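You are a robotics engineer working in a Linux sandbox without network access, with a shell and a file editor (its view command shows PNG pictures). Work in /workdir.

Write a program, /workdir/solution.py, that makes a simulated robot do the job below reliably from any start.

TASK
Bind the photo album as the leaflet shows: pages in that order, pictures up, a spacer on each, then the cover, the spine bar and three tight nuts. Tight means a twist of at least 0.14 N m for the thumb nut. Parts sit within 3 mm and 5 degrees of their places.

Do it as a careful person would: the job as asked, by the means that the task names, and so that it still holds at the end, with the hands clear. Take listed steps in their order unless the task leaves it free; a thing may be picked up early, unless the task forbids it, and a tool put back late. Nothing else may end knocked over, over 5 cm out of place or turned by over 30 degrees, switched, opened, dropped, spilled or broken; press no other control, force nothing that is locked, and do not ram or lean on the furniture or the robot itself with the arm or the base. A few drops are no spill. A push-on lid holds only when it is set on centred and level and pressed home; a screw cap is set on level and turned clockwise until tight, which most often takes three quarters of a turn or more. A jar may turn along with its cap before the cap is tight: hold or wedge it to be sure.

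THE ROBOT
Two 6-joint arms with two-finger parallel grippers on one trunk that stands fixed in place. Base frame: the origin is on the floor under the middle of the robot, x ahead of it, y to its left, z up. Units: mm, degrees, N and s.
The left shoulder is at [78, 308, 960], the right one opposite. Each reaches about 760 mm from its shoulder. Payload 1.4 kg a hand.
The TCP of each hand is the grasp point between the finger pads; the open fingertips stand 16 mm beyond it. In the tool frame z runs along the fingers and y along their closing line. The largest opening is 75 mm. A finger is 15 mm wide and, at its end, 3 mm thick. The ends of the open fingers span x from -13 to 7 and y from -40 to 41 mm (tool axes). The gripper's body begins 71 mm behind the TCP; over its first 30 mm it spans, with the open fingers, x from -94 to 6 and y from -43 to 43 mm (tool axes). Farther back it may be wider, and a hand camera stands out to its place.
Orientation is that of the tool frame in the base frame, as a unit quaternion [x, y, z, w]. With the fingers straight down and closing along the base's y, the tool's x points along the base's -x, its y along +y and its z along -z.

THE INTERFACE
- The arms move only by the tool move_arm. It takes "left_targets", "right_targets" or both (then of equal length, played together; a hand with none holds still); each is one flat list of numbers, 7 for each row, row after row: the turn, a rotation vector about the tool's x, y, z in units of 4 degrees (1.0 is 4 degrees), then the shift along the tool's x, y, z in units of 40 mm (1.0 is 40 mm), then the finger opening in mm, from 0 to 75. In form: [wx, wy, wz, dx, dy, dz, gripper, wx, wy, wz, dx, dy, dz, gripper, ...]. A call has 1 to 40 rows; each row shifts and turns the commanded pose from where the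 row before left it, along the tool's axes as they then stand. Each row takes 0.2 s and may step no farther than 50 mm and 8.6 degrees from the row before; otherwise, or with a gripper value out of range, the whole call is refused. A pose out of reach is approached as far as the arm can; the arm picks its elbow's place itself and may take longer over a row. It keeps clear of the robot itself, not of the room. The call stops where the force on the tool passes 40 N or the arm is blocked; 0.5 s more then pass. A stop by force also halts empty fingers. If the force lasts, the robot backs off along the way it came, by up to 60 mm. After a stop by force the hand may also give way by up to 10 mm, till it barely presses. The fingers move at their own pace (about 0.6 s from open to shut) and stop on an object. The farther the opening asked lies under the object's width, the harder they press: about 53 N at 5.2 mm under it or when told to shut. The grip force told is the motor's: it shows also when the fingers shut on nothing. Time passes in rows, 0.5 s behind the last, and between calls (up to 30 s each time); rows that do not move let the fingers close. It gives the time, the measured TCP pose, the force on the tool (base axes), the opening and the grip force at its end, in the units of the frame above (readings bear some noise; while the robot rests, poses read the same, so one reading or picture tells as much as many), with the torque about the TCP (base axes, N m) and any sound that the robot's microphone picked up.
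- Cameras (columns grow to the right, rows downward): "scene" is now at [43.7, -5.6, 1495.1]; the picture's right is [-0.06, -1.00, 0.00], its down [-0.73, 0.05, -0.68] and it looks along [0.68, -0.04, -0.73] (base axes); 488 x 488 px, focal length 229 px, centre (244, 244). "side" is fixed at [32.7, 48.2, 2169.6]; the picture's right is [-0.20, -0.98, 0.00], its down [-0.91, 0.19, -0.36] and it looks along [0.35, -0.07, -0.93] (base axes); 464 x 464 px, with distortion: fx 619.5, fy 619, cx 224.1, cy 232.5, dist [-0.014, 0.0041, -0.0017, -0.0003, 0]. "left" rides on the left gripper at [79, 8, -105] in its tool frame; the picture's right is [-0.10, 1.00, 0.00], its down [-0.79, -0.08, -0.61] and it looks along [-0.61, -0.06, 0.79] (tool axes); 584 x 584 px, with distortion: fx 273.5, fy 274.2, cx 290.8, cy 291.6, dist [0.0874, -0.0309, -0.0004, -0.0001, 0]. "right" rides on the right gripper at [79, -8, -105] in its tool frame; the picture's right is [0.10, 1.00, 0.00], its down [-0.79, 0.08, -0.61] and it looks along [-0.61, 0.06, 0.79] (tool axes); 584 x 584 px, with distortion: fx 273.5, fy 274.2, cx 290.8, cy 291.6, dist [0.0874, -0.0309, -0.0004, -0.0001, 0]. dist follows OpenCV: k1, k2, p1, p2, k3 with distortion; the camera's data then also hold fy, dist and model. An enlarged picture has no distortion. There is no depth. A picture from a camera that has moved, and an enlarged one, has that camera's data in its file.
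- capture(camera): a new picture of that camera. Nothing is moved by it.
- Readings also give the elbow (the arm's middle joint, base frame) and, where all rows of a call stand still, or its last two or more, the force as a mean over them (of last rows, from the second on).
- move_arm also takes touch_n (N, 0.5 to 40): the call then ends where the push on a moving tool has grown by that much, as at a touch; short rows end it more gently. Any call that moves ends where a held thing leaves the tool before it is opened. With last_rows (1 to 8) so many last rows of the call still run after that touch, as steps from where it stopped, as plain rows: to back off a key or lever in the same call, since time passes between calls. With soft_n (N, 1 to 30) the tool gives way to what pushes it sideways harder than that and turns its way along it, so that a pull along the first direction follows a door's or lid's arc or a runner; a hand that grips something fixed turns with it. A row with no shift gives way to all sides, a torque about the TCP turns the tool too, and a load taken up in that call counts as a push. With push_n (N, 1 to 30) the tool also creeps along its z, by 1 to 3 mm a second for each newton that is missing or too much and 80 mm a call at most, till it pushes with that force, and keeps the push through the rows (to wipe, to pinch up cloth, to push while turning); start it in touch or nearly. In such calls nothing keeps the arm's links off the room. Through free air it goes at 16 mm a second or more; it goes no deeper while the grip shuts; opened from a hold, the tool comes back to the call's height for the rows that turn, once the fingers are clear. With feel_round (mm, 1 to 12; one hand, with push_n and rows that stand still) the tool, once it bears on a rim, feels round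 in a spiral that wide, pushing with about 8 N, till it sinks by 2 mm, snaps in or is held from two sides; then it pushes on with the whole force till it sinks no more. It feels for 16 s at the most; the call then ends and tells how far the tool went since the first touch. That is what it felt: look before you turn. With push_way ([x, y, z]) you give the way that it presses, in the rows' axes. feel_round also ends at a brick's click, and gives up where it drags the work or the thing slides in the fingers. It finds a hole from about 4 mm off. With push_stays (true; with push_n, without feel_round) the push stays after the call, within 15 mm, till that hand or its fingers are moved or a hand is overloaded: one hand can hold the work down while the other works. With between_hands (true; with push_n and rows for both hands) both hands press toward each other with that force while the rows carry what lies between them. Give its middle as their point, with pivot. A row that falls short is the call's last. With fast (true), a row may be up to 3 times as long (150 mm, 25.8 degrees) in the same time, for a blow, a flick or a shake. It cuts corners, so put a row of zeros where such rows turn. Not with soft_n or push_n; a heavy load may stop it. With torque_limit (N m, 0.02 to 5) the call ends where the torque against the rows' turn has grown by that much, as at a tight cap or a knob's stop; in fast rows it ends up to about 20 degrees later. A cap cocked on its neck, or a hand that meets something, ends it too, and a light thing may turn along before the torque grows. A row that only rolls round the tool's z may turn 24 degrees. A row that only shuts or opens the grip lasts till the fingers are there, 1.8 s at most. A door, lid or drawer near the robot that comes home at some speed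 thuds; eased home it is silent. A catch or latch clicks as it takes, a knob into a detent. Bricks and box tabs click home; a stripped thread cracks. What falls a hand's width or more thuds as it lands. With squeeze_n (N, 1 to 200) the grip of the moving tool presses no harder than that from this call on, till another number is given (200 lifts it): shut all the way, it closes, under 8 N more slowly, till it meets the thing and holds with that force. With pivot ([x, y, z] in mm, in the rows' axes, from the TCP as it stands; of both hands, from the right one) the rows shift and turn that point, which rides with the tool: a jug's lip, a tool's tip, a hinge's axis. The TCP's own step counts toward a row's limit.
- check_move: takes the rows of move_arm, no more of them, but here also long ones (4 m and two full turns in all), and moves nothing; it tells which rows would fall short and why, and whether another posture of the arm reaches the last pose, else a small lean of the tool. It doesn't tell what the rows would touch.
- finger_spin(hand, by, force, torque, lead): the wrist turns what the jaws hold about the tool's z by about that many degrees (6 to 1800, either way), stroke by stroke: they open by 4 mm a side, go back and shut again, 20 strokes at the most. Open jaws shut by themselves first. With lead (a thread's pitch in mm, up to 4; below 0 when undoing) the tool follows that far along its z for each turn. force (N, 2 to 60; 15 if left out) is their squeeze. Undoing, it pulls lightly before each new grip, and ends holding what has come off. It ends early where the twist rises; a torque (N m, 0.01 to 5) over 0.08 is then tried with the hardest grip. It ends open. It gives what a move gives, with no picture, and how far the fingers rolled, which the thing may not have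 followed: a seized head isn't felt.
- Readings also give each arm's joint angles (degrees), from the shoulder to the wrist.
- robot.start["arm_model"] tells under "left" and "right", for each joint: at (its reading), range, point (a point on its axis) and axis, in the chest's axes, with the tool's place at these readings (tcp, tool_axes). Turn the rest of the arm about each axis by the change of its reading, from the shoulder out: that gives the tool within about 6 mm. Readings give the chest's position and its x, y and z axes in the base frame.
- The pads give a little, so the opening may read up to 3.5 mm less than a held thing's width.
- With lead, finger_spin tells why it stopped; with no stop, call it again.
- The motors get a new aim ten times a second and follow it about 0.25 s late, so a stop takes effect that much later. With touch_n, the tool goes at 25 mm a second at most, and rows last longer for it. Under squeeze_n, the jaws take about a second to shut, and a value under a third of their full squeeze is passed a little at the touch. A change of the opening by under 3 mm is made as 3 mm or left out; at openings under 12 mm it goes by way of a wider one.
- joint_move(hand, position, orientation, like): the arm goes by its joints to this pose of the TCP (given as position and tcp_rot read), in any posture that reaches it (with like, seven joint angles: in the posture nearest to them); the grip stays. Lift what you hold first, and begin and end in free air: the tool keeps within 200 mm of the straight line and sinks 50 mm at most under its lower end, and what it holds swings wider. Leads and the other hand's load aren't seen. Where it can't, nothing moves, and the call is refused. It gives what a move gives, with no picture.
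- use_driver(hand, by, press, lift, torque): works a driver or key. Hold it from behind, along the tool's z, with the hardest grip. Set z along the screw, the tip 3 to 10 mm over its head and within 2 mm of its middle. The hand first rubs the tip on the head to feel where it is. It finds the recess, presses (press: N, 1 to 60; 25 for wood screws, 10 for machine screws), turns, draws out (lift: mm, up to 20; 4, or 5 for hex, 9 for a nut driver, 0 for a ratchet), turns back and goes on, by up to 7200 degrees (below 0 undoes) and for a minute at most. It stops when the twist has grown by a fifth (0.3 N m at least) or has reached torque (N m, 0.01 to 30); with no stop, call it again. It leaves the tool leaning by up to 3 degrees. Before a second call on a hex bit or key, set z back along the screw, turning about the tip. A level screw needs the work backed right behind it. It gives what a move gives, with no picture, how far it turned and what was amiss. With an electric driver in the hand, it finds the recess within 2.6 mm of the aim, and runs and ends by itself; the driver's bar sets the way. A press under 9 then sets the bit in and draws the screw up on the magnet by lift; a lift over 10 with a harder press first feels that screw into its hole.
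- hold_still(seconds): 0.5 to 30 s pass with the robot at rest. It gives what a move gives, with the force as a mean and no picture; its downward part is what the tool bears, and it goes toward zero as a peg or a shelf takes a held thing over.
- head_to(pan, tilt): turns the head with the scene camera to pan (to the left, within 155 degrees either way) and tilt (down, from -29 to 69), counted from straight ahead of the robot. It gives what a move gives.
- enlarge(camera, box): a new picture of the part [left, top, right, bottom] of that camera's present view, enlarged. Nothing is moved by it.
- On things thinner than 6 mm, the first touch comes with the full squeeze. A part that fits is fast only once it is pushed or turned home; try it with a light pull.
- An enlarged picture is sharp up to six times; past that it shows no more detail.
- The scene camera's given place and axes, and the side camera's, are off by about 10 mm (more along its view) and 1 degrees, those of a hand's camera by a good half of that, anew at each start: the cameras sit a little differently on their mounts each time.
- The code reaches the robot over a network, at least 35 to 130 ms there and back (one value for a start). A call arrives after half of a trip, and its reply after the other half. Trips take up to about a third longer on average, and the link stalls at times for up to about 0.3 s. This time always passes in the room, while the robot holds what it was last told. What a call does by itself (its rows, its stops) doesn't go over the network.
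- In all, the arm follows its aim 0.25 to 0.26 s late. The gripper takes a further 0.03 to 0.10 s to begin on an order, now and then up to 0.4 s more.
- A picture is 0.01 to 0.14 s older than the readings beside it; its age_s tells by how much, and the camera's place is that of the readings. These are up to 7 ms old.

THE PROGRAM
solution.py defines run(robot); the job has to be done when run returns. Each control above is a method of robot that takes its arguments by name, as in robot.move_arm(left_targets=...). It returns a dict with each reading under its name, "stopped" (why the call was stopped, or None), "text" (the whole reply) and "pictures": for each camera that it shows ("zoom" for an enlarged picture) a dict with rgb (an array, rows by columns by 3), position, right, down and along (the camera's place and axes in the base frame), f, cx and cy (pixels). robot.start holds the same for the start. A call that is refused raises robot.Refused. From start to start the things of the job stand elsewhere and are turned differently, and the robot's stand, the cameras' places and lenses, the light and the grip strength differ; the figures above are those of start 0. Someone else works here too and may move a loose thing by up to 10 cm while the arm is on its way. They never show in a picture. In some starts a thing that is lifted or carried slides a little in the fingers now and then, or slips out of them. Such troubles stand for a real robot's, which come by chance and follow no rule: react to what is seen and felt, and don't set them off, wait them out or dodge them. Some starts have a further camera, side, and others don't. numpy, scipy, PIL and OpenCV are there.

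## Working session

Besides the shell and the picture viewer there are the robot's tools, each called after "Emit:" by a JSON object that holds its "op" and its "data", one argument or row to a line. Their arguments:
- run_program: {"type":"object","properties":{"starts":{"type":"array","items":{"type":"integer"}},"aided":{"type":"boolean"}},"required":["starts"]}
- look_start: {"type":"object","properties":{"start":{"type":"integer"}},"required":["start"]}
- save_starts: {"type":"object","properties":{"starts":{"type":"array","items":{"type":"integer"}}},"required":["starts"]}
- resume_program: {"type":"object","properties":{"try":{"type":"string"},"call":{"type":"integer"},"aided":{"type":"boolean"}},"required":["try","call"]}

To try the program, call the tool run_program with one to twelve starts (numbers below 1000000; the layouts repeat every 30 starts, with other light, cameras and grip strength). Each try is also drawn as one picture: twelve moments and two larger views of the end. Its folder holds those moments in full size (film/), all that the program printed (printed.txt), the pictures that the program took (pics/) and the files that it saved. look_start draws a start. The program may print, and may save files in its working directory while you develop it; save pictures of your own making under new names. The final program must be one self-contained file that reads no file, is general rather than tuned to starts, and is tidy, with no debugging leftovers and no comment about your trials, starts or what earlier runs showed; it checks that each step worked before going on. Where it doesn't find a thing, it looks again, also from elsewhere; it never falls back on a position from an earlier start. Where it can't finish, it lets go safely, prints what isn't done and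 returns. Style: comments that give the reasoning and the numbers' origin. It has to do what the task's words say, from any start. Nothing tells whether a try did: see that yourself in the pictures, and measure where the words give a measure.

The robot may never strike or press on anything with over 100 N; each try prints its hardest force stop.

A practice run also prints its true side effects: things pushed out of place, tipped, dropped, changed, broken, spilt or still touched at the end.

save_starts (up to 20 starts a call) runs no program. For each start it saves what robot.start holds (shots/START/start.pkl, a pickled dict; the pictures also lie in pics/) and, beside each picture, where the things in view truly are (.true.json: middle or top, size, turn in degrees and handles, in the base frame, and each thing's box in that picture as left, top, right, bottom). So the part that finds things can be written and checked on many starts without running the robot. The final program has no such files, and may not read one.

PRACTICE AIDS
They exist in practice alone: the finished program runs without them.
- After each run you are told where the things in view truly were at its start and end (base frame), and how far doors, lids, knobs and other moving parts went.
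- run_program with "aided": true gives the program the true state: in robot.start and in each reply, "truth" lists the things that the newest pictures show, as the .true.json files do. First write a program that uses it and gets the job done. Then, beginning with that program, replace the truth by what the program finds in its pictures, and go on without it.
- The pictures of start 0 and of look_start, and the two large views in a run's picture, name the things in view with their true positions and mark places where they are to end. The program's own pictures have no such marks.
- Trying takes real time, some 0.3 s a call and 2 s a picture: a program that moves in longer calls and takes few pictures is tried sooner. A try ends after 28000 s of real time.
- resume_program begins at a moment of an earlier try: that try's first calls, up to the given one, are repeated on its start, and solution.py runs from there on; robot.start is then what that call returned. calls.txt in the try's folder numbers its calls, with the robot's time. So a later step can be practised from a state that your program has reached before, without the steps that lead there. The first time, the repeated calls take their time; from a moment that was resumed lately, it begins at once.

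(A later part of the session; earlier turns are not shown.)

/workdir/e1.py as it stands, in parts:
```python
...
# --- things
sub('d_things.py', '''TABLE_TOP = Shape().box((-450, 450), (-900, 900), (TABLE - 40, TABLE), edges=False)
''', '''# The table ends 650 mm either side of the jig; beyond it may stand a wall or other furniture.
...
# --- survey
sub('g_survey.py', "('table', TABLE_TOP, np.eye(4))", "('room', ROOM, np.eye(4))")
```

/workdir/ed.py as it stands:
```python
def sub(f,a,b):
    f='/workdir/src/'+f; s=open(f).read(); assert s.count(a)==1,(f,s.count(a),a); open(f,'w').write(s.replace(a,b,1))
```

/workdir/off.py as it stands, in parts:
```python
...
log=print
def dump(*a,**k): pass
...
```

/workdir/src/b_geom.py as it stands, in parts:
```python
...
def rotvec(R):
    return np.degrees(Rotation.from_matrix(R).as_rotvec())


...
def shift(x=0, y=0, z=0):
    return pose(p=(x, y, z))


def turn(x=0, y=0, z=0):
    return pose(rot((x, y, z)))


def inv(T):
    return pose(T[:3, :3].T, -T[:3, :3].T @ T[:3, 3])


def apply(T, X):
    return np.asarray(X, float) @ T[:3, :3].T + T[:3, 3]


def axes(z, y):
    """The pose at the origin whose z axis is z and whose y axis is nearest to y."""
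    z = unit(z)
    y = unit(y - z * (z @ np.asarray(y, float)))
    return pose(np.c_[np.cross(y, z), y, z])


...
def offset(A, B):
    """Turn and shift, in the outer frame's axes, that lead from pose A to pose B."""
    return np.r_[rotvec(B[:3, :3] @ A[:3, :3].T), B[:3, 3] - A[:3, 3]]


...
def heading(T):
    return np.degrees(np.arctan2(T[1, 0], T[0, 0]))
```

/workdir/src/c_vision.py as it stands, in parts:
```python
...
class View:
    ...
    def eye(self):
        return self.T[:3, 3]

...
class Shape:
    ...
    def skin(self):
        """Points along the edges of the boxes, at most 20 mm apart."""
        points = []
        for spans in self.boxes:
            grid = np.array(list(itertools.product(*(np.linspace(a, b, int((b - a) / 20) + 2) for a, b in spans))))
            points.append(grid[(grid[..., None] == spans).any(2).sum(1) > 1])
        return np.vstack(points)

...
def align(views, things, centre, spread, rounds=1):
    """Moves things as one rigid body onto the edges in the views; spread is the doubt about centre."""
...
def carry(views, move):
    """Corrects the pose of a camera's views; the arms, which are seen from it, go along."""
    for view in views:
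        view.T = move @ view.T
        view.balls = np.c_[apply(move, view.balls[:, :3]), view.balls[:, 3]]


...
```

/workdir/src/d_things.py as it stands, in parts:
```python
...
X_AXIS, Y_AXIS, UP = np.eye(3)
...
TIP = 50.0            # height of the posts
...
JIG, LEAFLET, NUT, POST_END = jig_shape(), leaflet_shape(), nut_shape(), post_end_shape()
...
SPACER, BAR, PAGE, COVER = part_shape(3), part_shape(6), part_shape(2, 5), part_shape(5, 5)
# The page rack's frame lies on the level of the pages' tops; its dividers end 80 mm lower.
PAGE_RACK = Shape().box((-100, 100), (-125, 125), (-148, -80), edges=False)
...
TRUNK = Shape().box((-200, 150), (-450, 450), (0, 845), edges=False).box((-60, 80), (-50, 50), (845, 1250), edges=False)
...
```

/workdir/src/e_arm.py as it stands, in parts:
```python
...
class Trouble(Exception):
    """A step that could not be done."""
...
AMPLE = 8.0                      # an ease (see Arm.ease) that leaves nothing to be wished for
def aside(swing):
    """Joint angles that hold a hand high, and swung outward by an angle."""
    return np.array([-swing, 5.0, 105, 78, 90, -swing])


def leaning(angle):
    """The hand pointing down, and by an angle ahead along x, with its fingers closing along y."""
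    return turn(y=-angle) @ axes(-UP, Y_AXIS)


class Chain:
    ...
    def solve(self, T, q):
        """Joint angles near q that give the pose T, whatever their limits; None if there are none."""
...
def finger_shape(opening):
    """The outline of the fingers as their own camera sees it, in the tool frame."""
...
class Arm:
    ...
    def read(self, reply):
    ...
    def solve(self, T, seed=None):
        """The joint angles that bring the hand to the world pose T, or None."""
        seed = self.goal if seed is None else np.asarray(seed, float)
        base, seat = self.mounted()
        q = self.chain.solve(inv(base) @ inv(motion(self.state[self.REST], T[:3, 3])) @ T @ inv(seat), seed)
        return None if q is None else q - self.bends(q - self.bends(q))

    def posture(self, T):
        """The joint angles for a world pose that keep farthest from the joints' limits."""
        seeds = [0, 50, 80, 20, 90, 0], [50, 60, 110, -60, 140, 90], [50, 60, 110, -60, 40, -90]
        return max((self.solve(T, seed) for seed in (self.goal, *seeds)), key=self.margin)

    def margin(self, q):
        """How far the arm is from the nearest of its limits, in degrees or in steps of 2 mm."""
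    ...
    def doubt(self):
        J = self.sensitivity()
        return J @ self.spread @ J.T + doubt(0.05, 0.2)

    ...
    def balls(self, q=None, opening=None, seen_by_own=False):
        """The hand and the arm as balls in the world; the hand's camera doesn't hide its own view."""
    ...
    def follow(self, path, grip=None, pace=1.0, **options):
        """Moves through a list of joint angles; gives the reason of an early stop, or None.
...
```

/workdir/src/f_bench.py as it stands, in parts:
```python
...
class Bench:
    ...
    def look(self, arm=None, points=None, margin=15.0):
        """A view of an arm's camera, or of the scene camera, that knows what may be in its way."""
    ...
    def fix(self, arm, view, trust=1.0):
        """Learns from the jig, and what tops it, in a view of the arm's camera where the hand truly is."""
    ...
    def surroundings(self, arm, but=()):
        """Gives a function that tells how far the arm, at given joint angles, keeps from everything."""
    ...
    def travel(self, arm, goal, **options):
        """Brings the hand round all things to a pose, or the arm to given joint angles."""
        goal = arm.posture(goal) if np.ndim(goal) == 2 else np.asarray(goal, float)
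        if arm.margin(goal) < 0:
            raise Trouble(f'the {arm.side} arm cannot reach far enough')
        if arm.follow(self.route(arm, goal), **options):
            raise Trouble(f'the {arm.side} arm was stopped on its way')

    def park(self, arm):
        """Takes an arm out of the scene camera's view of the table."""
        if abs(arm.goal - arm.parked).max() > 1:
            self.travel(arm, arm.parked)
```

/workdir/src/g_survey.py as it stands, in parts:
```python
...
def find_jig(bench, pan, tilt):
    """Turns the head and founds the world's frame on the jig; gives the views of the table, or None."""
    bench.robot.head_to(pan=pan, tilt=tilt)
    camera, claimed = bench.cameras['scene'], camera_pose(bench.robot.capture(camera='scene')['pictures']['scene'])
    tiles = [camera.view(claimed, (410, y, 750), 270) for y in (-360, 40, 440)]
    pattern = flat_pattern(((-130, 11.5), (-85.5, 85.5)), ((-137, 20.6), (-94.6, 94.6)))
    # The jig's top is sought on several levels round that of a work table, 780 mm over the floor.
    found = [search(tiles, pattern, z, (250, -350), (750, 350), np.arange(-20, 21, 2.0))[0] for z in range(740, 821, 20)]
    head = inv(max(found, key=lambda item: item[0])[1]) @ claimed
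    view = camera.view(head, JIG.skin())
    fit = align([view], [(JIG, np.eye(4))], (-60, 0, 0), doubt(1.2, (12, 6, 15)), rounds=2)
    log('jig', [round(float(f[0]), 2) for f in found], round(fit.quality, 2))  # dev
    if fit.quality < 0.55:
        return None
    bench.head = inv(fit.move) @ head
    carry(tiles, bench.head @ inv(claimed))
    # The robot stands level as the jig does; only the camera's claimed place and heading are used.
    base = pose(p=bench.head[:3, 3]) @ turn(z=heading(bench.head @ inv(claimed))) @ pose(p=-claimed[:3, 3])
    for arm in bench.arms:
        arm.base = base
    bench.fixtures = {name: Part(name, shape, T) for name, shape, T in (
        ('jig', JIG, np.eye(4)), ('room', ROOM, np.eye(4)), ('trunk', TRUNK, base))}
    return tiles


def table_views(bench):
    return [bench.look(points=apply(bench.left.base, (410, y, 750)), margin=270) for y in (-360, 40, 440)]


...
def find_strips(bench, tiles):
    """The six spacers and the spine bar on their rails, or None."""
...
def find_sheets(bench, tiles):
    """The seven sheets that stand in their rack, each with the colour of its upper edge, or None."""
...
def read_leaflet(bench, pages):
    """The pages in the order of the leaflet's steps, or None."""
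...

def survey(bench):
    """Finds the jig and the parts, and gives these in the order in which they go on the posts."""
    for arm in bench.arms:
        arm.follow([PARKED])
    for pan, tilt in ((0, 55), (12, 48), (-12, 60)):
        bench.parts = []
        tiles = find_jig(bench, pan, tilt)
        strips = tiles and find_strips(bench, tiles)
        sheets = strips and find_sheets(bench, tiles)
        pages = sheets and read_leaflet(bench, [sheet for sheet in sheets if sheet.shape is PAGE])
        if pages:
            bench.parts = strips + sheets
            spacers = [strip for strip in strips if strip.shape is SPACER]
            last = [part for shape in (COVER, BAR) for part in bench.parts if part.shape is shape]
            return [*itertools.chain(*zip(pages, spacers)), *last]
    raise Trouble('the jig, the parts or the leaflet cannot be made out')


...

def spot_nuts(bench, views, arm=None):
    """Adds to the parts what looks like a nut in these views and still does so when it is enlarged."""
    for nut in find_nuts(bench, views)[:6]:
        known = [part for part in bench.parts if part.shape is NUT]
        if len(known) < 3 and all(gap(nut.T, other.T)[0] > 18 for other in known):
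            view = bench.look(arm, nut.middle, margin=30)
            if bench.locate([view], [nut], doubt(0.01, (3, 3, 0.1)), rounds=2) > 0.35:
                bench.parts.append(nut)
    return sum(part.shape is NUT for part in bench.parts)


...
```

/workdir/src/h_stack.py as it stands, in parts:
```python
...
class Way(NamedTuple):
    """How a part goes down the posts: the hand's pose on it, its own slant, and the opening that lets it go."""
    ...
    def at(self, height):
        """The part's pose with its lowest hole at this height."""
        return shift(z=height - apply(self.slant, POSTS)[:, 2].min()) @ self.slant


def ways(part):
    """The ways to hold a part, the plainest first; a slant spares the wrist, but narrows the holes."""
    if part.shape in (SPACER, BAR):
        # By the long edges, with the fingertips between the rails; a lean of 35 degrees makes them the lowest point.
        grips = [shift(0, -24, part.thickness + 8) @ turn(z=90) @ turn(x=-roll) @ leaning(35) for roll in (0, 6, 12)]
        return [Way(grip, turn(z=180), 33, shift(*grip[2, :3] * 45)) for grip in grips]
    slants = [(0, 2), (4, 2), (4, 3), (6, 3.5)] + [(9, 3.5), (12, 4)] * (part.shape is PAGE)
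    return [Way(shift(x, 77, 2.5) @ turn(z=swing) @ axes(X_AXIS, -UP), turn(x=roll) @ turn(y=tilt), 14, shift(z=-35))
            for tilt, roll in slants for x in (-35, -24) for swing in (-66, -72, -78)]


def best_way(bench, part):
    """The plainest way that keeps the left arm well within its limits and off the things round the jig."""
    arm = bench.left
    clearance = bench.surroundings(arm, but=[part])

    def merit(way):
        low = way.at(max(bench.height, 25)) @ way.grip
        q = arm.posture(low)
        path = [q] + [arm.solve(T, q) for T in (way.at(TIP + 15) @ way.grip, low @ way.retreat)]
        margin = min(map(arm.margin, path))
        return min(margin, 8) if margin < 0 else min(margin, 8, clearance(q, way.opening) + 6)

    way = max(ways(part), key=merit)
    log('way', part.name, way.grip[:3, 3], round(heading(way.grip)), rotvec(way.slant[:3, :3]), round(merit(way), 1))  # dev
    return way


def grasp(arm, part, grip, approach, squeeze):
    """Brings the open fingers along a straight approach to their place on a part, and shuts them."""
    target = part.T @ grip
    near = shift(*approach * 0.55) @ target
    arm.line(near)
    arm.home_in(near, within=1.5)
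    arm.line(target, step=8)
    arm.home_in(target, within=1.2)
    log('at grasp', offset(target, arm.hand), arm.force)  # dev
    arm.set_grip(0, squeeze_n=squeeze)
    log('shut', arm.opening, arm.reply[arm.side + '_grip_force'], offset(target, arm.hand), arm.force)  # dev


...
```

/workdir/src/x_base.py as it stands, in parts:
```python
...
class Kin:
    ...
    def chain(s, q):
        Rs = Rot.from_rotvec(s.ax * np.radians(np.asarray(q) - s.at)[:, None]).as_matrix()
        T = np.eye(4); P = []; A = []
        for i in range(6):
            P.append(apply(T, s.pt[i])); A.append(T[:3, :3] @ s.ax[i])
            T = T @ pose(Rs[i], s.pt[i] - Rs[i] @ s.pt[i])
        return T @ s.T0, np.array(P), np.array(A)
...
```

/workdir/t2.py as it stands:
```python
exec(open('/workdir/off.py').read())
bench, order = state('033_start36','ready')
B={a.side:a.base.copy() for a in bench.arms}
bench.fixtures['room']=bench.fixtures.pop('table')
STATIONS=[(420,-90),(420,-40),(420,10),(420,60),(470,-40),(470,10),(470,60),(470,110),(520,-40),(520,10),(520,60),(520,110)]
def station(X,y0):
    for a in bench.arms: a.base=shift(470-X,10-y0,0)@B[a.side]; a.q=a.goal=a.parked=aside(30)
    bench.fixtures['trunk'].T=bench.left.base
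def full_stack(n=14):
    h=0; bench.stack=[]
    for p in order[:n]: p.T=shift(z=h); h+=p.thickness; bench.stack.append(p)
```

```bash
cd /workdir && cat > e2.py <<'EOF'
from ed import sub
s=open('src/g_survey.py').read()
a=s.index('def survey(bench):'); b=s.index('def spot_nuts(')
s=s[:a]+'''def clear_view(bench):
    """Parks each arm as far aside as the room allows, and gives the views of the table."""
    for arm in bench.arms:
        clearance = bench.surroundings(arm)
        arm.parked = max((aside(swing) for swing in range(45, 19, -5)), key=lambda q: min(clearance(q, 75), 45))
        bench.park(arm)
    return table_views(bench)


def survey(bench):
    """Finds the jig and the parts, and gives these in the order in which they go on the posts."""
    for arm in bench.arms:
        arm.follow([arm.parked])
    for pan, tilt in ((0, 55), (12, 48), (-12, 60)):
        bench.parts = []
        tiles = find_jig(bench, pan, tilt) and clear_view(bench)
        strips = tiles and find_strips(bench, tiles)
        sheets = strips and find_sheets(bench, tiles)
        pages = sheets and read_leaflet(bench, [sheet for sheet in sheets if sheet.shape is PAGE])
        if pages:
            bench.parts = strips + sheets
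            spacers = [strip for strip in strips if strip.shape is SPACER]
            last = [part for shape in (COVER, BAR) for part in bench.parts if part.shape is shape]
            return [*itertools.chain(*zip(pages, spacers)), *last]
    raise Trouble('the jig, the parts or the leaflet cannot be made out')


def seat_camera(bench, arm):
    """Measures by the outline of its own fingers how the camera sits on the hand; tells whether it could."""
    view = bench.look(arm, apply(arm.hand, (0, 0, -10)), margin=55)
    view.T, view.screens, view.balls = arm.mount, [], view.balls[:0]
    fit = align([view], [(finger_shape(arm.opening), np.eye(4))], arm.mount[:3, 3], doubt(0.6, 6), rounds=2)
    log('mount', arm.side, round(fit.quality, 2), offset(arm.mount, inv(fit.move) @ arm.mount))  # dev
    dump('fingers', view, [(finger_shape(arm.opening), fit.move)])  # dev
    if fit.quality > 0.5:
        arm.mount = inv(fit.move) @ arm.mount
    return fit.quality > 0.5


def calibrate(bench, arm):
    """Begins to learn the arm's errors, by looking at the jig from three sides."""
    high = [(35, 30, (-140, 70, 190)), (30, 35, (-110, 70, 200)), (35, 10, (-140, 10, 180))]
    low = [(35, 60, (-60, 110, 130)), (40, 25, (-150, 40, 110)), (40, 40, (-130, 90, 120))]
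    seated, fixes = False, 0
    while fixes < 3:
        # Before its first fix the hand may be 40 mm off: it stays high, and the picture is not enlarged.
        viewpoints = low if fixes else high
        if not viewpoints:
            raise Trouble(f'the {arm.side} camera does not make out its fingers and the jig')
        lean, swing, (x, y, z) = viewpoints.pop(0)
        q = arm.posture(shift(x, y * arm.sign, z) @ turn(z=-swing * arm.sign) @ leaning(lean))
        if arm.margin(q) > 2:
            bench.travel(arm, q)
            seated = seated or seat_camera(bench, arm)
            if seated and (fixes or bench.fix(arm, bench.look(arm), trust=0.15)):
                fixes += bench.fix(arm, bench.look(arm, JIG.skin(), margin=20))
    bench.park(arm)


'''+s[b:]
open('src/g_survey.py','w').write(s)
sub('g_survey.py','''"""Turns the head and founds the world's frame on the jig; gives the views of the table, or None."""''','''"""Turns the head and founds the world's frame on the jig; tells whether it was found."""''')
sub('g_survey.py','''    if fit.quality < 0.55:
        return None
    bench.head = inv(fit.move) @ head
    carry(tiles, bench.head @ inv(claimed))
''','''    if fit.quality < 0.55:
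        return False
    bench.head = inv(fit.move) @ head
''')
sub('g_survey.py','''('trunk', TRUNK, base))}
    return tiles''','''('trunk', TRUNK, base))}
    return True''')

s=open('src/h_stack.py').read()
a=s.index('def ways(part):'); b=s.index('def grasp(')
s=s[:a]+'''def ways(part):
    """The ways to hold a part, the plainest first; a slant spares the arm, but narrows the holes."""
    if part.shape in STRIPS:
        # By the long edges, with the fingertips between the rails. The holes are 1.3 mm wider than the
        # posts, and half of that is left at a slant of 10 degrees for a spacer and of 5 for the bar.
        rolls = [(0, 0), (0, 5), (4, 7), (8, 8), (10, 10)] if part.shape is SPACER else [(0, 0), (5, 1), (10, 2), (13, 3), (15, 4)]
        return [Way(shift(0, -24, part.thickness + 8) @ turn(z=90) @ turn(x=roll) @ leaning(lean),
                    turn(y=-slant) @ turn(z=180), 33, shift(z=-45)) for roll, slant in rolls for lean in (35, 42)]
    slants = [(0, 2), (4, 2), (4, 3), (6, 3.5)] + [(9, 3.5), (12, 4)] * (part.shape is PAGE)
    return [Way(shift(x, 77, 2.5) @ turn(z=swing) @ axes(X_AXIS, -UP), turn(x=roll) @ turn(y=tilt), 14, shift(z=-35))
            for tilt, roll in slants for x in (-35, -24) for swing in (-66, -72, -78)]


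def best_way(bench, part):
    """The plainest way that keeps the left arm well within its limits and off the things round it."""
    arm = bench.left
    clearance = bench.surroundings(arm, but=[part])

    def merit(way):
        low = way.at(max(bench.height, 25)) @ way.grip
        q = arm.posture(low)
        postures = [q] + [arm.solve(T, q) for T in (way.at(TIP + 28) @ way.grip, low @ way.retreat)]
        tight = [q]
        if part.shape in STRIPS and arm.held is not part:
            tight.append(arm.posture(part.T @ way.grip))
            postures += [tight[1], arm.posture(shift(z=50) @ part.T @ way.grip)]
        ease = min(AMPLE, *map(arm.ease, postures))
        return ease if ease < 0 else min(ease, *(clearance(q, way.opening) + 6 for q in tight))

    way = max(ways(part), key=merit)
    log('way', part.name, way.grip[:3, 3], rotvec(inv(turn(z=90) @ leaning(0))[:3, :3] @ way.grip[:3, :3]) if part.shape in STRIPS else round(heading(way.grip)), rotvec((way.slant @ turn(z=180 * (part.shape in STRIPS)))[:3, :3]), round(merit(way), 1))  # dev
    return way


'''+s[b:]
open('src/h_stack.py','w').write(s)
sub('d_things.py', "# The page rack's frame", "STRIPS = SPACER, BAR\n# The page rack's frame")
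EOF
python e2.py && python - <<'EOF'
exec(open('/workdir/t2.py').read())
T0=[p.T.copy() for p in order]
for st in STATIONS:
    station(*st); print(st)
    for p,T in zip(order,T0): p.T=T
    for n in (0,1,11,12,13):
        full_stack(n); best_way(bench, order[n])
EOF
```

```text
(420, -90)
way page [-24.   77.    2.5] -168 [3.5  6.   0.18] 8.0
way spacer [  0. -24.  11.] [  0. -42.   0.] [ 0.  0. -0.] 8.0
way spacer [  0. -24.  11.] [  0. -35.   0.] [ 0. -5. -0.] 1.8
way cover [-35.   77.    2.5] -168 [3.5  6.   0.18] 5.8
way spine bar [  0. -24.  14.] [  0. -42.   0.] [ 0.  0. -0.] 4.2
(420, -40)
way page [-35.   77.    2.5] -168 [3.5  6.   0.18] 8.0
way spacer [  0. -24.  11.] [  0. -35.   0.] [ 0.  0. -0.] 8.0
way spacer [  0. -24.  11.] [  0. -35.   0.] [ 0. -5. -0.] 1.8
way cover [-35.   77.    2.5] -168 [3.5  6.   0.18] 5.8
way spine bar [  0. -24.  14.] [  0. -42.   0.] [ 0.  0. -0.] 4.2
(420, 10)
way page [-24.   77.    2.5] -168 [3.  4.  0.1] 8.0
way spacer [  0. -24.  11.] [  0. -35.   0.] [ 0.  0. -0.] 8.0
way spacer [  0. -24.  11.] [  0. -35.   0.] [ 0. -5. -0.] 1.8
way cover [-35.   77.    2.5] -162 [3.5  6.   0.18] 5.9
way spine bar [  0. -24.  14.] [  0. -42.   0.] [ 0.  0. -0.] 4.2
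(420, 60)
way page [-35.   77.    2.5] -162 [3.5  6.   0.18] 8.0
way spacer [  0. -24.  11.] [  0. -35.   0.] [ 0.  0. -0.] 8.0
way spacer [  0. -24.  11.] [  0. -35.   0.] [ 0. -5. -0.] 1.8
way cover [-35.   77.    2.5] -162 [3.5  6.   0.18] 6.1
way spine bar [  0. -24.  14.] [  0. -42.   0.] [ 0.  0. -0.] 4.2
(470, -40)
way page [-35.   77.    2.5] -168 [2. 0. 0.] 8.0
way spacer [  0. -24.  11.] [  0. -42.   0.] [ 0. -5. -0.] 8.0
way spacer [  0. -24.  11.] [  0. -35.   0.] [ 0. -5. -0.] 1.8
way cover [-35.   77.    2.5] -156 [3.5  6.   0.18] 6.3
way spine bar [  0. -24.  14.] [  0. -42.   0.] [ 0.  0. -0.] 4.2
(470, 10)
way page [-35.   77.    2.5] -168 [2. 0. 0.] 8.0
way spacer [  0. -24.  11.] [  0. -42.   0.] [ 0.  0. -0.] 8.0
way spacer [  0. -24.  11.] [  0. -35.   0.] [ 0. -5. -0.] 1.8
way cover [-35.   77.    2.5] -156 [3.5  6.   0.18] 6.2
way spine bar [  0. -24.  14.] [  0. -42.   0.] [ 0.  0. -0.] 4.2
(470, 60)
way page [-24.   77.    2.5] -162 [2. 0. 0.] 8.0
way spacer [  0. -24.  11.] [  0. -35.   0.] [ 0.  0. -0.] 8.0
way spacer [  0. -24.  11.] [  0. -35.   0.] [ 0. -5. -0.] 1.8
way cover [-35.   77.    2.5] -156 [3.5  6.   0.18] 6.2
way spine bar [  0. -24.  14.] [  0. -42.   0.] [ 0.  0. -0.] 4.2
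(470, 110)
way page [-35.   77.    2.5] -156 [2.   4.   0.07] 8.0
way spacer [  0. -24.  11.] [  0. -35.   0.] [ 0.  0. -0.] 8.0
way spacer [  0. -24.  11.] [  0. -35.   0.] [ 0. -5. -0.] 1.8
way cover [-35.   77.    2.5] -156 [3.5  6.   0.18] 6.3
way spine bar [  0. -24.  14.] [  0. -42.   0.] [ 0.  0. -0.] 4.2
(520, -40)
way page [-35.   77.    2.5] -156 [2. 0. 0.] 8.0
way spacer [  0. -24.  11.] [ -7.64 -41.93   2.93] [ 0. -8. -0.] 7.6
way spacer [  0. -24.  11.] [ -7.75 -34.94   2.44] [ 0. -8. -0.] 1.6
way cover [-35.   77.    2.5] -156 [3.5  6.   0.18] 6.2
way spine bar [  0. -24.  14.] [ -9.55 -41.89   3.67] [ 0. -2. -0.] 2.3
(520, 10)
way page [-35.   77.    2.5] -156 [2. 0. 0.] 8.0
way spacer [  0. -24.  11.] [ -7.64 -41.93   2.93] [ 0. -8. -0.] 7.8
way spacer [  0. -24.  11.] [ -7.75 -34.94   2.44] [ 0. -8. -0.] 1.6
way cover [-35.   77.    2.5] -156 [3.5  6.   0.18] 6.2
way spine bar [  0. -24.  14.] [ -9.55 -41.89   3.67] [ 0. -2. -0.] 2.3
(520, 60)
way page [-35.   77.    2.5] -156 [2. 0. 0.] 8.0
way spacer [  0. -24.  11.] [ -3.82 -41.98   1.47] [ 0. -7. -0.] 8.0
way spacer [  0. -24.  11.] [ -7.75 -34.94   2.44] [ 0. -8. -0.] 1.6
way cover [-35.   77.    2.5] -156 [3.5  6.   0.18] 6.2
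way spine bar [  0. -24.  14.] [ -4.77 -41.97   1.83] [ 0. -1. -0.] 2.4
(520, 110)
way page [-35.   77.    2.5] -156 [2. 0. 0.] 8.0
way spacer [  0. -24.  11.] [ -3.87 -34.99   1.22] [ 0. -7. -0.] 8.0
way spacer [  0. -24.  11.] [  0. -35.   0.] [ 0. -5. -0.] 1.8
way cover [-35.   77.    2.5] -156 [3.5  6.   0.18] 6.3
way spine bar [  0. -24.  14.] [ -4.77 -41.97   1.83] [ 0. -1. -0.] 2.4
```

```bash
cd /workdir && python - <<'EOF'
from ed import sub
sub('h_stack.py','low = way.at(max(bench.height, 25)) @ way.grip','low = way.at(max(bench.height + 6, 25)) @ way.grip')
exec(open('/workdir/t2.py').read())
T0=[p.T.copy() for p in order]
for st in STATIONS:
    station(*st); print(st)
    for p,T in zip(order,T0): p.T=T
    for n in (0,1,10,11,12,13):
        full_stack(n); w=best_way(bench, order[n])
        if st[0]==520 and n in (11,13):
            a=bench.left
            print('    ',[a.posture(T@w.grip).round() for T in (w.at(40), w.at(78), order[n].T)])
EOF
```

```text
(420, -90)
way page [-24.   77.    2.5] -168 [3.5  6.   0.18] 8.0
way spacer [  0. -24.  11.] [  0. -42.   0.] [ 0.  0. -0.] 8.0
way page [-35.   77.    2.5] -168 [3.5  6.   0.18] 8.0
way spacer [  0. -24.  11.] [  0. -42.   0.] [ 0.  0. -0.] 4.2
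way cover [-24.   77.    2.5] -168 [3.  4.  0.1] 8.0
way spine bar [  0. -24.  14.] [  0. -42.   0.] [ 0.  0. -0.] 8.0
(420, -40)
way page [-35.   77.    2.5] -168 [3.5  6.   0.18] 8.0
way spacer [  0. -24.  11.] [  0. -35.   0.] [ 0.  0. -0.] 8.0
way page [-35.   77.    2.5] -168 [3.5  6.   0.18] 8.0
way spacer [  0. -24.  11.] [  0. -42.   0.] [ 0.  0. -0.] 4.2
way cover [-24.   77.    2.5] -168 [3.  4.  0.1] 8.0
way spine bar [  0. -24.  14.] [  0. -35.   0.] [ 0.  0. -0.] 8.0
(420, 10)
way page [-24.   77.    2.5] -168 [3.  4.  0.1] 8.0
way spacer [  0. -24.  11.] [  0. -35.   0.] [ 0.  0. -0.] 8.0
way page [-24.   77.    2.5] -168 [3.  4.  0.1] 8.0
way spacer [  0. -24.  11.] [  0. -42.   0.] [ 0.  0. -0.] 4.2
way cover [-35.   77.    2.5] -168 [3.  4.  0.1] 8.0
way spine bar [  0. -24.  14.] [  0. -35.   0.] [ 0.  0. -0.] 8.0
(420, 60)
way page [-35.   77.    2.5] -162 [3.5  6.   0.18] 8.0
way spacer [  0. -24.  11.] [  0. -35.   0.] [ 0.  0. -0.] 8.0
way page [-24.   77.    2.5] -162 [3.  4.  0.1] 8.0
way spacer [  0. -24.  11.] [  0. -42.   0.] [ 0.  0. -0.] 4.2
way cover [-24.   77.    2.5] -162 [3.  4.  0.1] 8.0
way spine bar [  0. -24.  14.] [  0. -35.   0.] [ 0.  0. -0.] 8.0
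(470, -40)
way page [-35.   77.    2.5] -168 [2. 0. 0.] 8.0
way spacer [  0. -24.  11.] [  0. -42.   0.] [ 0. -5. -0.] 8.0
way page [-35.   77.    2.5] -162 [3.  4.  0.1] 8.0
way spacer [  0. -24.  11.] [  0. -42.   0.] [ 0.  0. -0.] 4.2
way cover [-35.   77.    2.5] -162 [3.  4.  0.1] 8.0
way spine bar [  0. -24.  14.] [ -4.77 -41.97   1.83] [ 0. -1. -0.] 8.0
(470, 10)
way page [-35.   77.    2.5] -168 [2. 0. 0.] 8.0
way spacer [  0. -24.  11.] [  0. -42.   0.] [ 0.  0. -0.] 8.0
way page [-35.   77.    2.5] -162 [3.  4.  0.1] 8.0
way spacer [  0. -24.  11.] [  0. -42.   0.] [ 0.  0. -0.] 4.2
way cover [-35.   77.    2.5] -162 [3.  4.  0.1] 8.0
way spine bar [  0. -24.  14.] [  0. -42.   0.] [ 0.  0. -0.] 8.0
(470, 60)
way page [-24.   77.    2.5] -162 [2. 0. 0.] 8.0
way spacer [  0. -24.  11.] [  0. -35.   0.] [ 0.  0. -0.] 8.0
way page [-35.   77.    2.5] -156 [3.  4.  0.1] 8.0
way spacer [  0. -24.  11.] [  0. -42.   0.] [ 0.  0. -0.] 4.2
way cover [-35.   77.    2.5] -156 [3.  4.  0.1] 8.0
way spine bar [  0. -24.  14.] [  0. -35.   0.] [ 0.  0. -0.] 8.0
(470, 110)
way page [-35.   77.    2.5] -156 [2.   4.   0.07] 8.0
way spacer [  0. -24.  11.] [  0. -35.   0.] [ 0.  0. -0.] 8.0
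way page [-35.   77.    2.5] -156 [3.  4.  0.1] 8.0
way spacer [  0. -24.  11.] [  0. -42.   0.] [ 0.  0. -0.] 4.2
way cover [-35.   77.    2.5] -156 [3.  4.  0.1] 8.0
way spine bar [  0. -24.  14.] [  0. -35.   0.] [ 0.  0. -0.] 8.0
(520, -40)
way page [-35.   77.    2.5] -156 [2. 0. 0.] 8.0
way spacer [  0. -24.  11.] [ -7.64 -41.93   2.93] [ 0. -8. -0.] 7.6
way page [-35.   77.    2.5] -156 [3.  4.  0.1] 8.0
way spacer [  0. -24.  11.] [ -3.82 -41.98   1.47] [ 0. -7. -0.] 2.1
     [array([ 26.,  65.,  43.,  38.,  58., -59.]), array([ 26.,  65.,  35.,  47.,  58., -59.]), array([ -4.,  33., 126., -24.,  91.,  -6.])]
way cover [-35.   77.    2.5] -156 [3.  4.  0.1] 8.0
way spine bar [  0. -24.  14.] [-12.41 -41.82   4.76] [ 0. -3. -0.] 5.7
     [array([ 27.,  60.,  55.,  28.,  61., -60.]), array([ 27.,  58.,  49.,  35.,  61., -60.]), array([ -7.,  33., 126., -26.,  96., -14.])]
(520, 10)
way page [-35.   77.    2.5] -156 [2. 0. 0.] 8.0
way spacer [  0. -24.  11.] [ -7.64 -41.93   2.93] [ 0. -8. -0.] 7.8
way page [-35.   77.    2.5] -156 [3.  4.  0.1] 8.0
way spacer [  0. -24.  11.] [ -3.82 -41.98   1.47] [ 0. -7. -0.] 2.1
     [array([ 22.,  59.,  55.,  36.,  56., -64.]), array([ 22.,  57.,  49.,  43.,  56., -64.]), array([-12.,  34., 124., -23.,  86., -11.])]
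way cover [-35.   77.    2.5] -156 [3.  4.  0.1] 8.0
way spine bar [  0. -24.  14.] [ -9.55 -41.89   3.67] [ 0. -2. -0.] 6.7
     [array([ 22.,  58.,  56.,  34.,  56., -64.]), array([ 22.,  56.,  51.,  42.,  56., -64.]), array([-16.,  35., 122., -23.,  87., -18.])]
(520, 60)
way page [-35.   77.    2.5] -156 [2. 0. 0.] 8.0
way spacer [  0. -24.  11.] [ -3.82 -41.98   1.47] [ 0. -7. -0.] 8.0
way page [-35.   77.    2.5] -156 [3.  4.  0.1] 8.0
way spacer [  0. -24.  11.] [  0. -42.   0.] [ 0. -5. -0.] 2.6
     [array([ 16.,  63.,  47.,  50.,  52., -70.]), array([ 16.,  62.,  39.,  58.,  52., -70.]), array([-21.,  36., 118., -18.,  77., -16.])]
way cover [-35.   77.    2.5] -156 [3.  4.  0.1] 8.0
way spine bar [  0. -24.  14.] [ -9.55 -41.89   3.67] [ 0. -2. -0.] 6.7
     [array([ 16.,  54.,  63.,  35.,  54., -70.]), array([ 16.,  52.,  58.,  42.,  54., -70.]), array([-23.,  37., 117., -20.,  83., -24.])]
(520, 110)
way page [-35.   77.    2.5] -156 [2. 0. 0.] 8.0
way spacer [  0. -24.  11.] [ -3.87 -34.99   1.22] [ 0. -7. -0.] 8.0
way page [-35.   77.    2.5] -156 [3.  4.  0.1] 8.0
way spacer [  0. -24.  11.] [  0. -42.   0.] [ 0. -5. -0.] 2.6
     [array([ 11.,  61.,  50.,  52.,  51., -77.]), array([ 11.,  60.,  43.,  60.,  51., -77.]), array([-27.,  39., 112., -13.,  73., -21.])]
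way cover [-35.   77.    2.5] -156 [3.  4.  0.1] 8.0
way spine bar [  0. -24.  14.] [ -9.55 -41.89   3.67] [ 0. -2. -0.] 6.7
     [array([ 11.,  53.,  66.,  38.,  52., -77.]), array([ 11.,  50.,  61.,  45.,  52., -77.]), array([-29.,  41., 110., -15.,  79., -29.])]
```

```bash
cd /workdir && python - <<'EOF'
from ed import sub
sub('h_stack.py','low = way.at(max(bench.height + 6, 25)) @ way.grip','low = way.at(np.clip(bench.height + 12, 25, TIP - 9)) @ way.grip')
exec(open('/workdir/t2.py').read())
T0=[p.T.copy() for p in order]
for st in STATIONS[::3]+STATIONS[8:]:
    station(*st); print(st)
    for p,T in zip(order,T0): p.T=T
    for n in (0,1,6,10,11,12,13):
        full_stack(n); w=best_way(bench, order[n])
EOF
```

```text
(420, -90)
way page [-24.   77.    2.5] -168 [3.5  6.   0.18] 8.0
way spacer [  0. -24.  11.] [  0. -42.   0.] [ 0.  0. -0.] 8.0
way page [-24.   77.    2.5] -168 [3.5  6.   0.18] 8.0
way page [-24.   77.    2.5] -168 [3.  4.  0.1] 8.0
way spacer [  0. -24.  11.] [  0. -42.   0.] [ 0.  0. -0.] 8.0
way cover [-24.   77.    2.5] -168 [3.  4.  0.1] 8.0
way spine bar [  0. -24.  14.] [  0. -42.   0.] [ 0.  0. -0.] 8.0
(420, 60)
way page [-35.   77.    2.5] -162 [3.5  6.   0.18] 8.0
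way spacer [  0. -24.  11.] [  0. -35.   0.] [ 0.  0. -0.] 8.0
way page [-35.   77.    2.5] -162 [3.5  6.   0.18] 8.0
way page [-24.   77.    2.5] -162 [3.  4.  0.1] 8.0
way spacer [  0. -24.  11.] [  0. -35.   0.] [ 0.  0. -0.] 8.0
way cover [-24.   77.    2.5] -162 [3.  4.  0.1] 8.0
way spine bar [  0. -24.  14.] [  0. -35.   0.] [ 0.  0. -0.] 8.0
(470, 60)
way page [-24.   77.    2.5] -162 [2. 0. 0.] 8.0
way spacer [  0. -24.  11.] [  0. -35.   0.] [ 0.  0. -0.] 8.0
way page [-24.   77.    2.5] -162 [2. 0. 0.] 8.0
way page [-24.   77.    2.5] -162 [2. 0. 0.] 8.0
way spacer [  0. -24.  11.] [  0. -35.   0.] [ 0.  0. -0.] 8.0
way cover [-24.   77.    2.5] -162 [2. 0. 0.] 8.0
way spine bar [  0. -24.  14.] [  0. -35.   0.] [ 0.  0. -0.] 8.0
(520, 10)
way page [-35.   77.    2.5] -156 [2. 0. 0.] 8.0
way spacer [  0. -24.  11.] [ -7.64 -41.93   2.93] [ 0. -8. -0.] 7.8
way page [-35.   77.    2.5] -156 [2. 0. 0.] 8.0
way page [-35.   77.    2.5] -156 [2. 0. 0.] 8.0
way spacer [  0. -24.  11.] [ -3.82 -41.98   1.47] [ 0. -7. -0.] 6.9
way cover [-35.   77.    2.5] -156 [2. 0. 0.] 8.0
way spine bar [  0. -24.  14.] [ -9.55 -41.89   3.67] [ 0. -2. -0.] 6.7
(520, -40)
way page [-35.   77.    2.5] -156 [2. 0. 0.] 8.0
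way spacer [  0. -24.  11.] [ -7.64 -41.93   2.93] [ 0. -8. -0.] 7.6
way page [-35.   77.    2.5] -156 [2. 0. 0.] 8.0
way page [-35.   77.    2.5] -156 [2. 0. 0.] 8.0
way spacer [  0. -24.  11.] [ -7.64 -41.93   2.93] [ 0. -8. -0.] 5.6
way cover [-35.   77.    2.5] -156 [2. 0. 0.] 8.0
way spine bar [  0. -24.  14.] [-12.41 -41.82   4.76] [ 0. -3. -0.] 5.7
(520, 10)
way page [-35.   77.    2.5] -156 [2. 0. 0.] 8.0
way spacer [  0. -24.  11.] [ -7.64 -41.93   2.93] [ 0. -8. -0.] 7.8
way page [-35.   77.    2.5] -156 [2. 0. 0.] 8.0
way page [-35.   77.    2.5] -156 [2. 0. 0.] 8.0
way spacer [  0. -24.  11.] [ -3.82 -41.98   1.47] [ 0. -7. -0.] 6.9
way cover [-35.   77.    2.5] -156 [2. 0. 0.] 8.0
way spine bar [  0. -24.  14.] [ -9.55 -41.89   3.67] [ 0. -2. -0.] 6.7
(520, 60)
way page [-35.   77.    2.5] -156 [2. 0. 0.] 8.0
way spacer [  0. -24.  11.] [ -3.82 -41.98   1.47] [ 0. -7. -0.] 8.0
way page [-35.   77.    2.5] -156 [2. 0. 0.] 8.0
way page [-35.   77.    2.5] -156 [2. 0. 0.] 8.0
way spacer [  0. -24.  11.] [ -3.82 -41.98   1.47] [ 0. -7. -0.] 6.9
way cover [-35.   77.    2.5] -156 [2. 0. 0.] 8.0
way spine bar [  0. -24.  14.] [ -9.55 -41.89   3.67] [ 0. -2. -0.] 6.7
(520, 110)
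way page [-35.   77.    2.5] -156 [2. 0. 0.] 8.0
way spacer [  0. -24.  11.] [ -3.87 -34.99   1.22] [ 0. -7. -0.] 8.0
way page [-35.   77.    2.5] -156 [2. 0. 0.] 8.0
way page [-35.   77.    2.5] -156 [2. 0. 0.] 8.0
way spacer [  0. -24.  11.] [ -3.82 -41.98   1.47] [ 0. -7. -0.] 6.9
way cover [-35.   77.    2.5] -156 [2. 0. 0.] 8.0
way spine bar [  0. -24.  14.] [ -9.55 -41.89   3.67] [ 0. -2. -0.] 6.7
```

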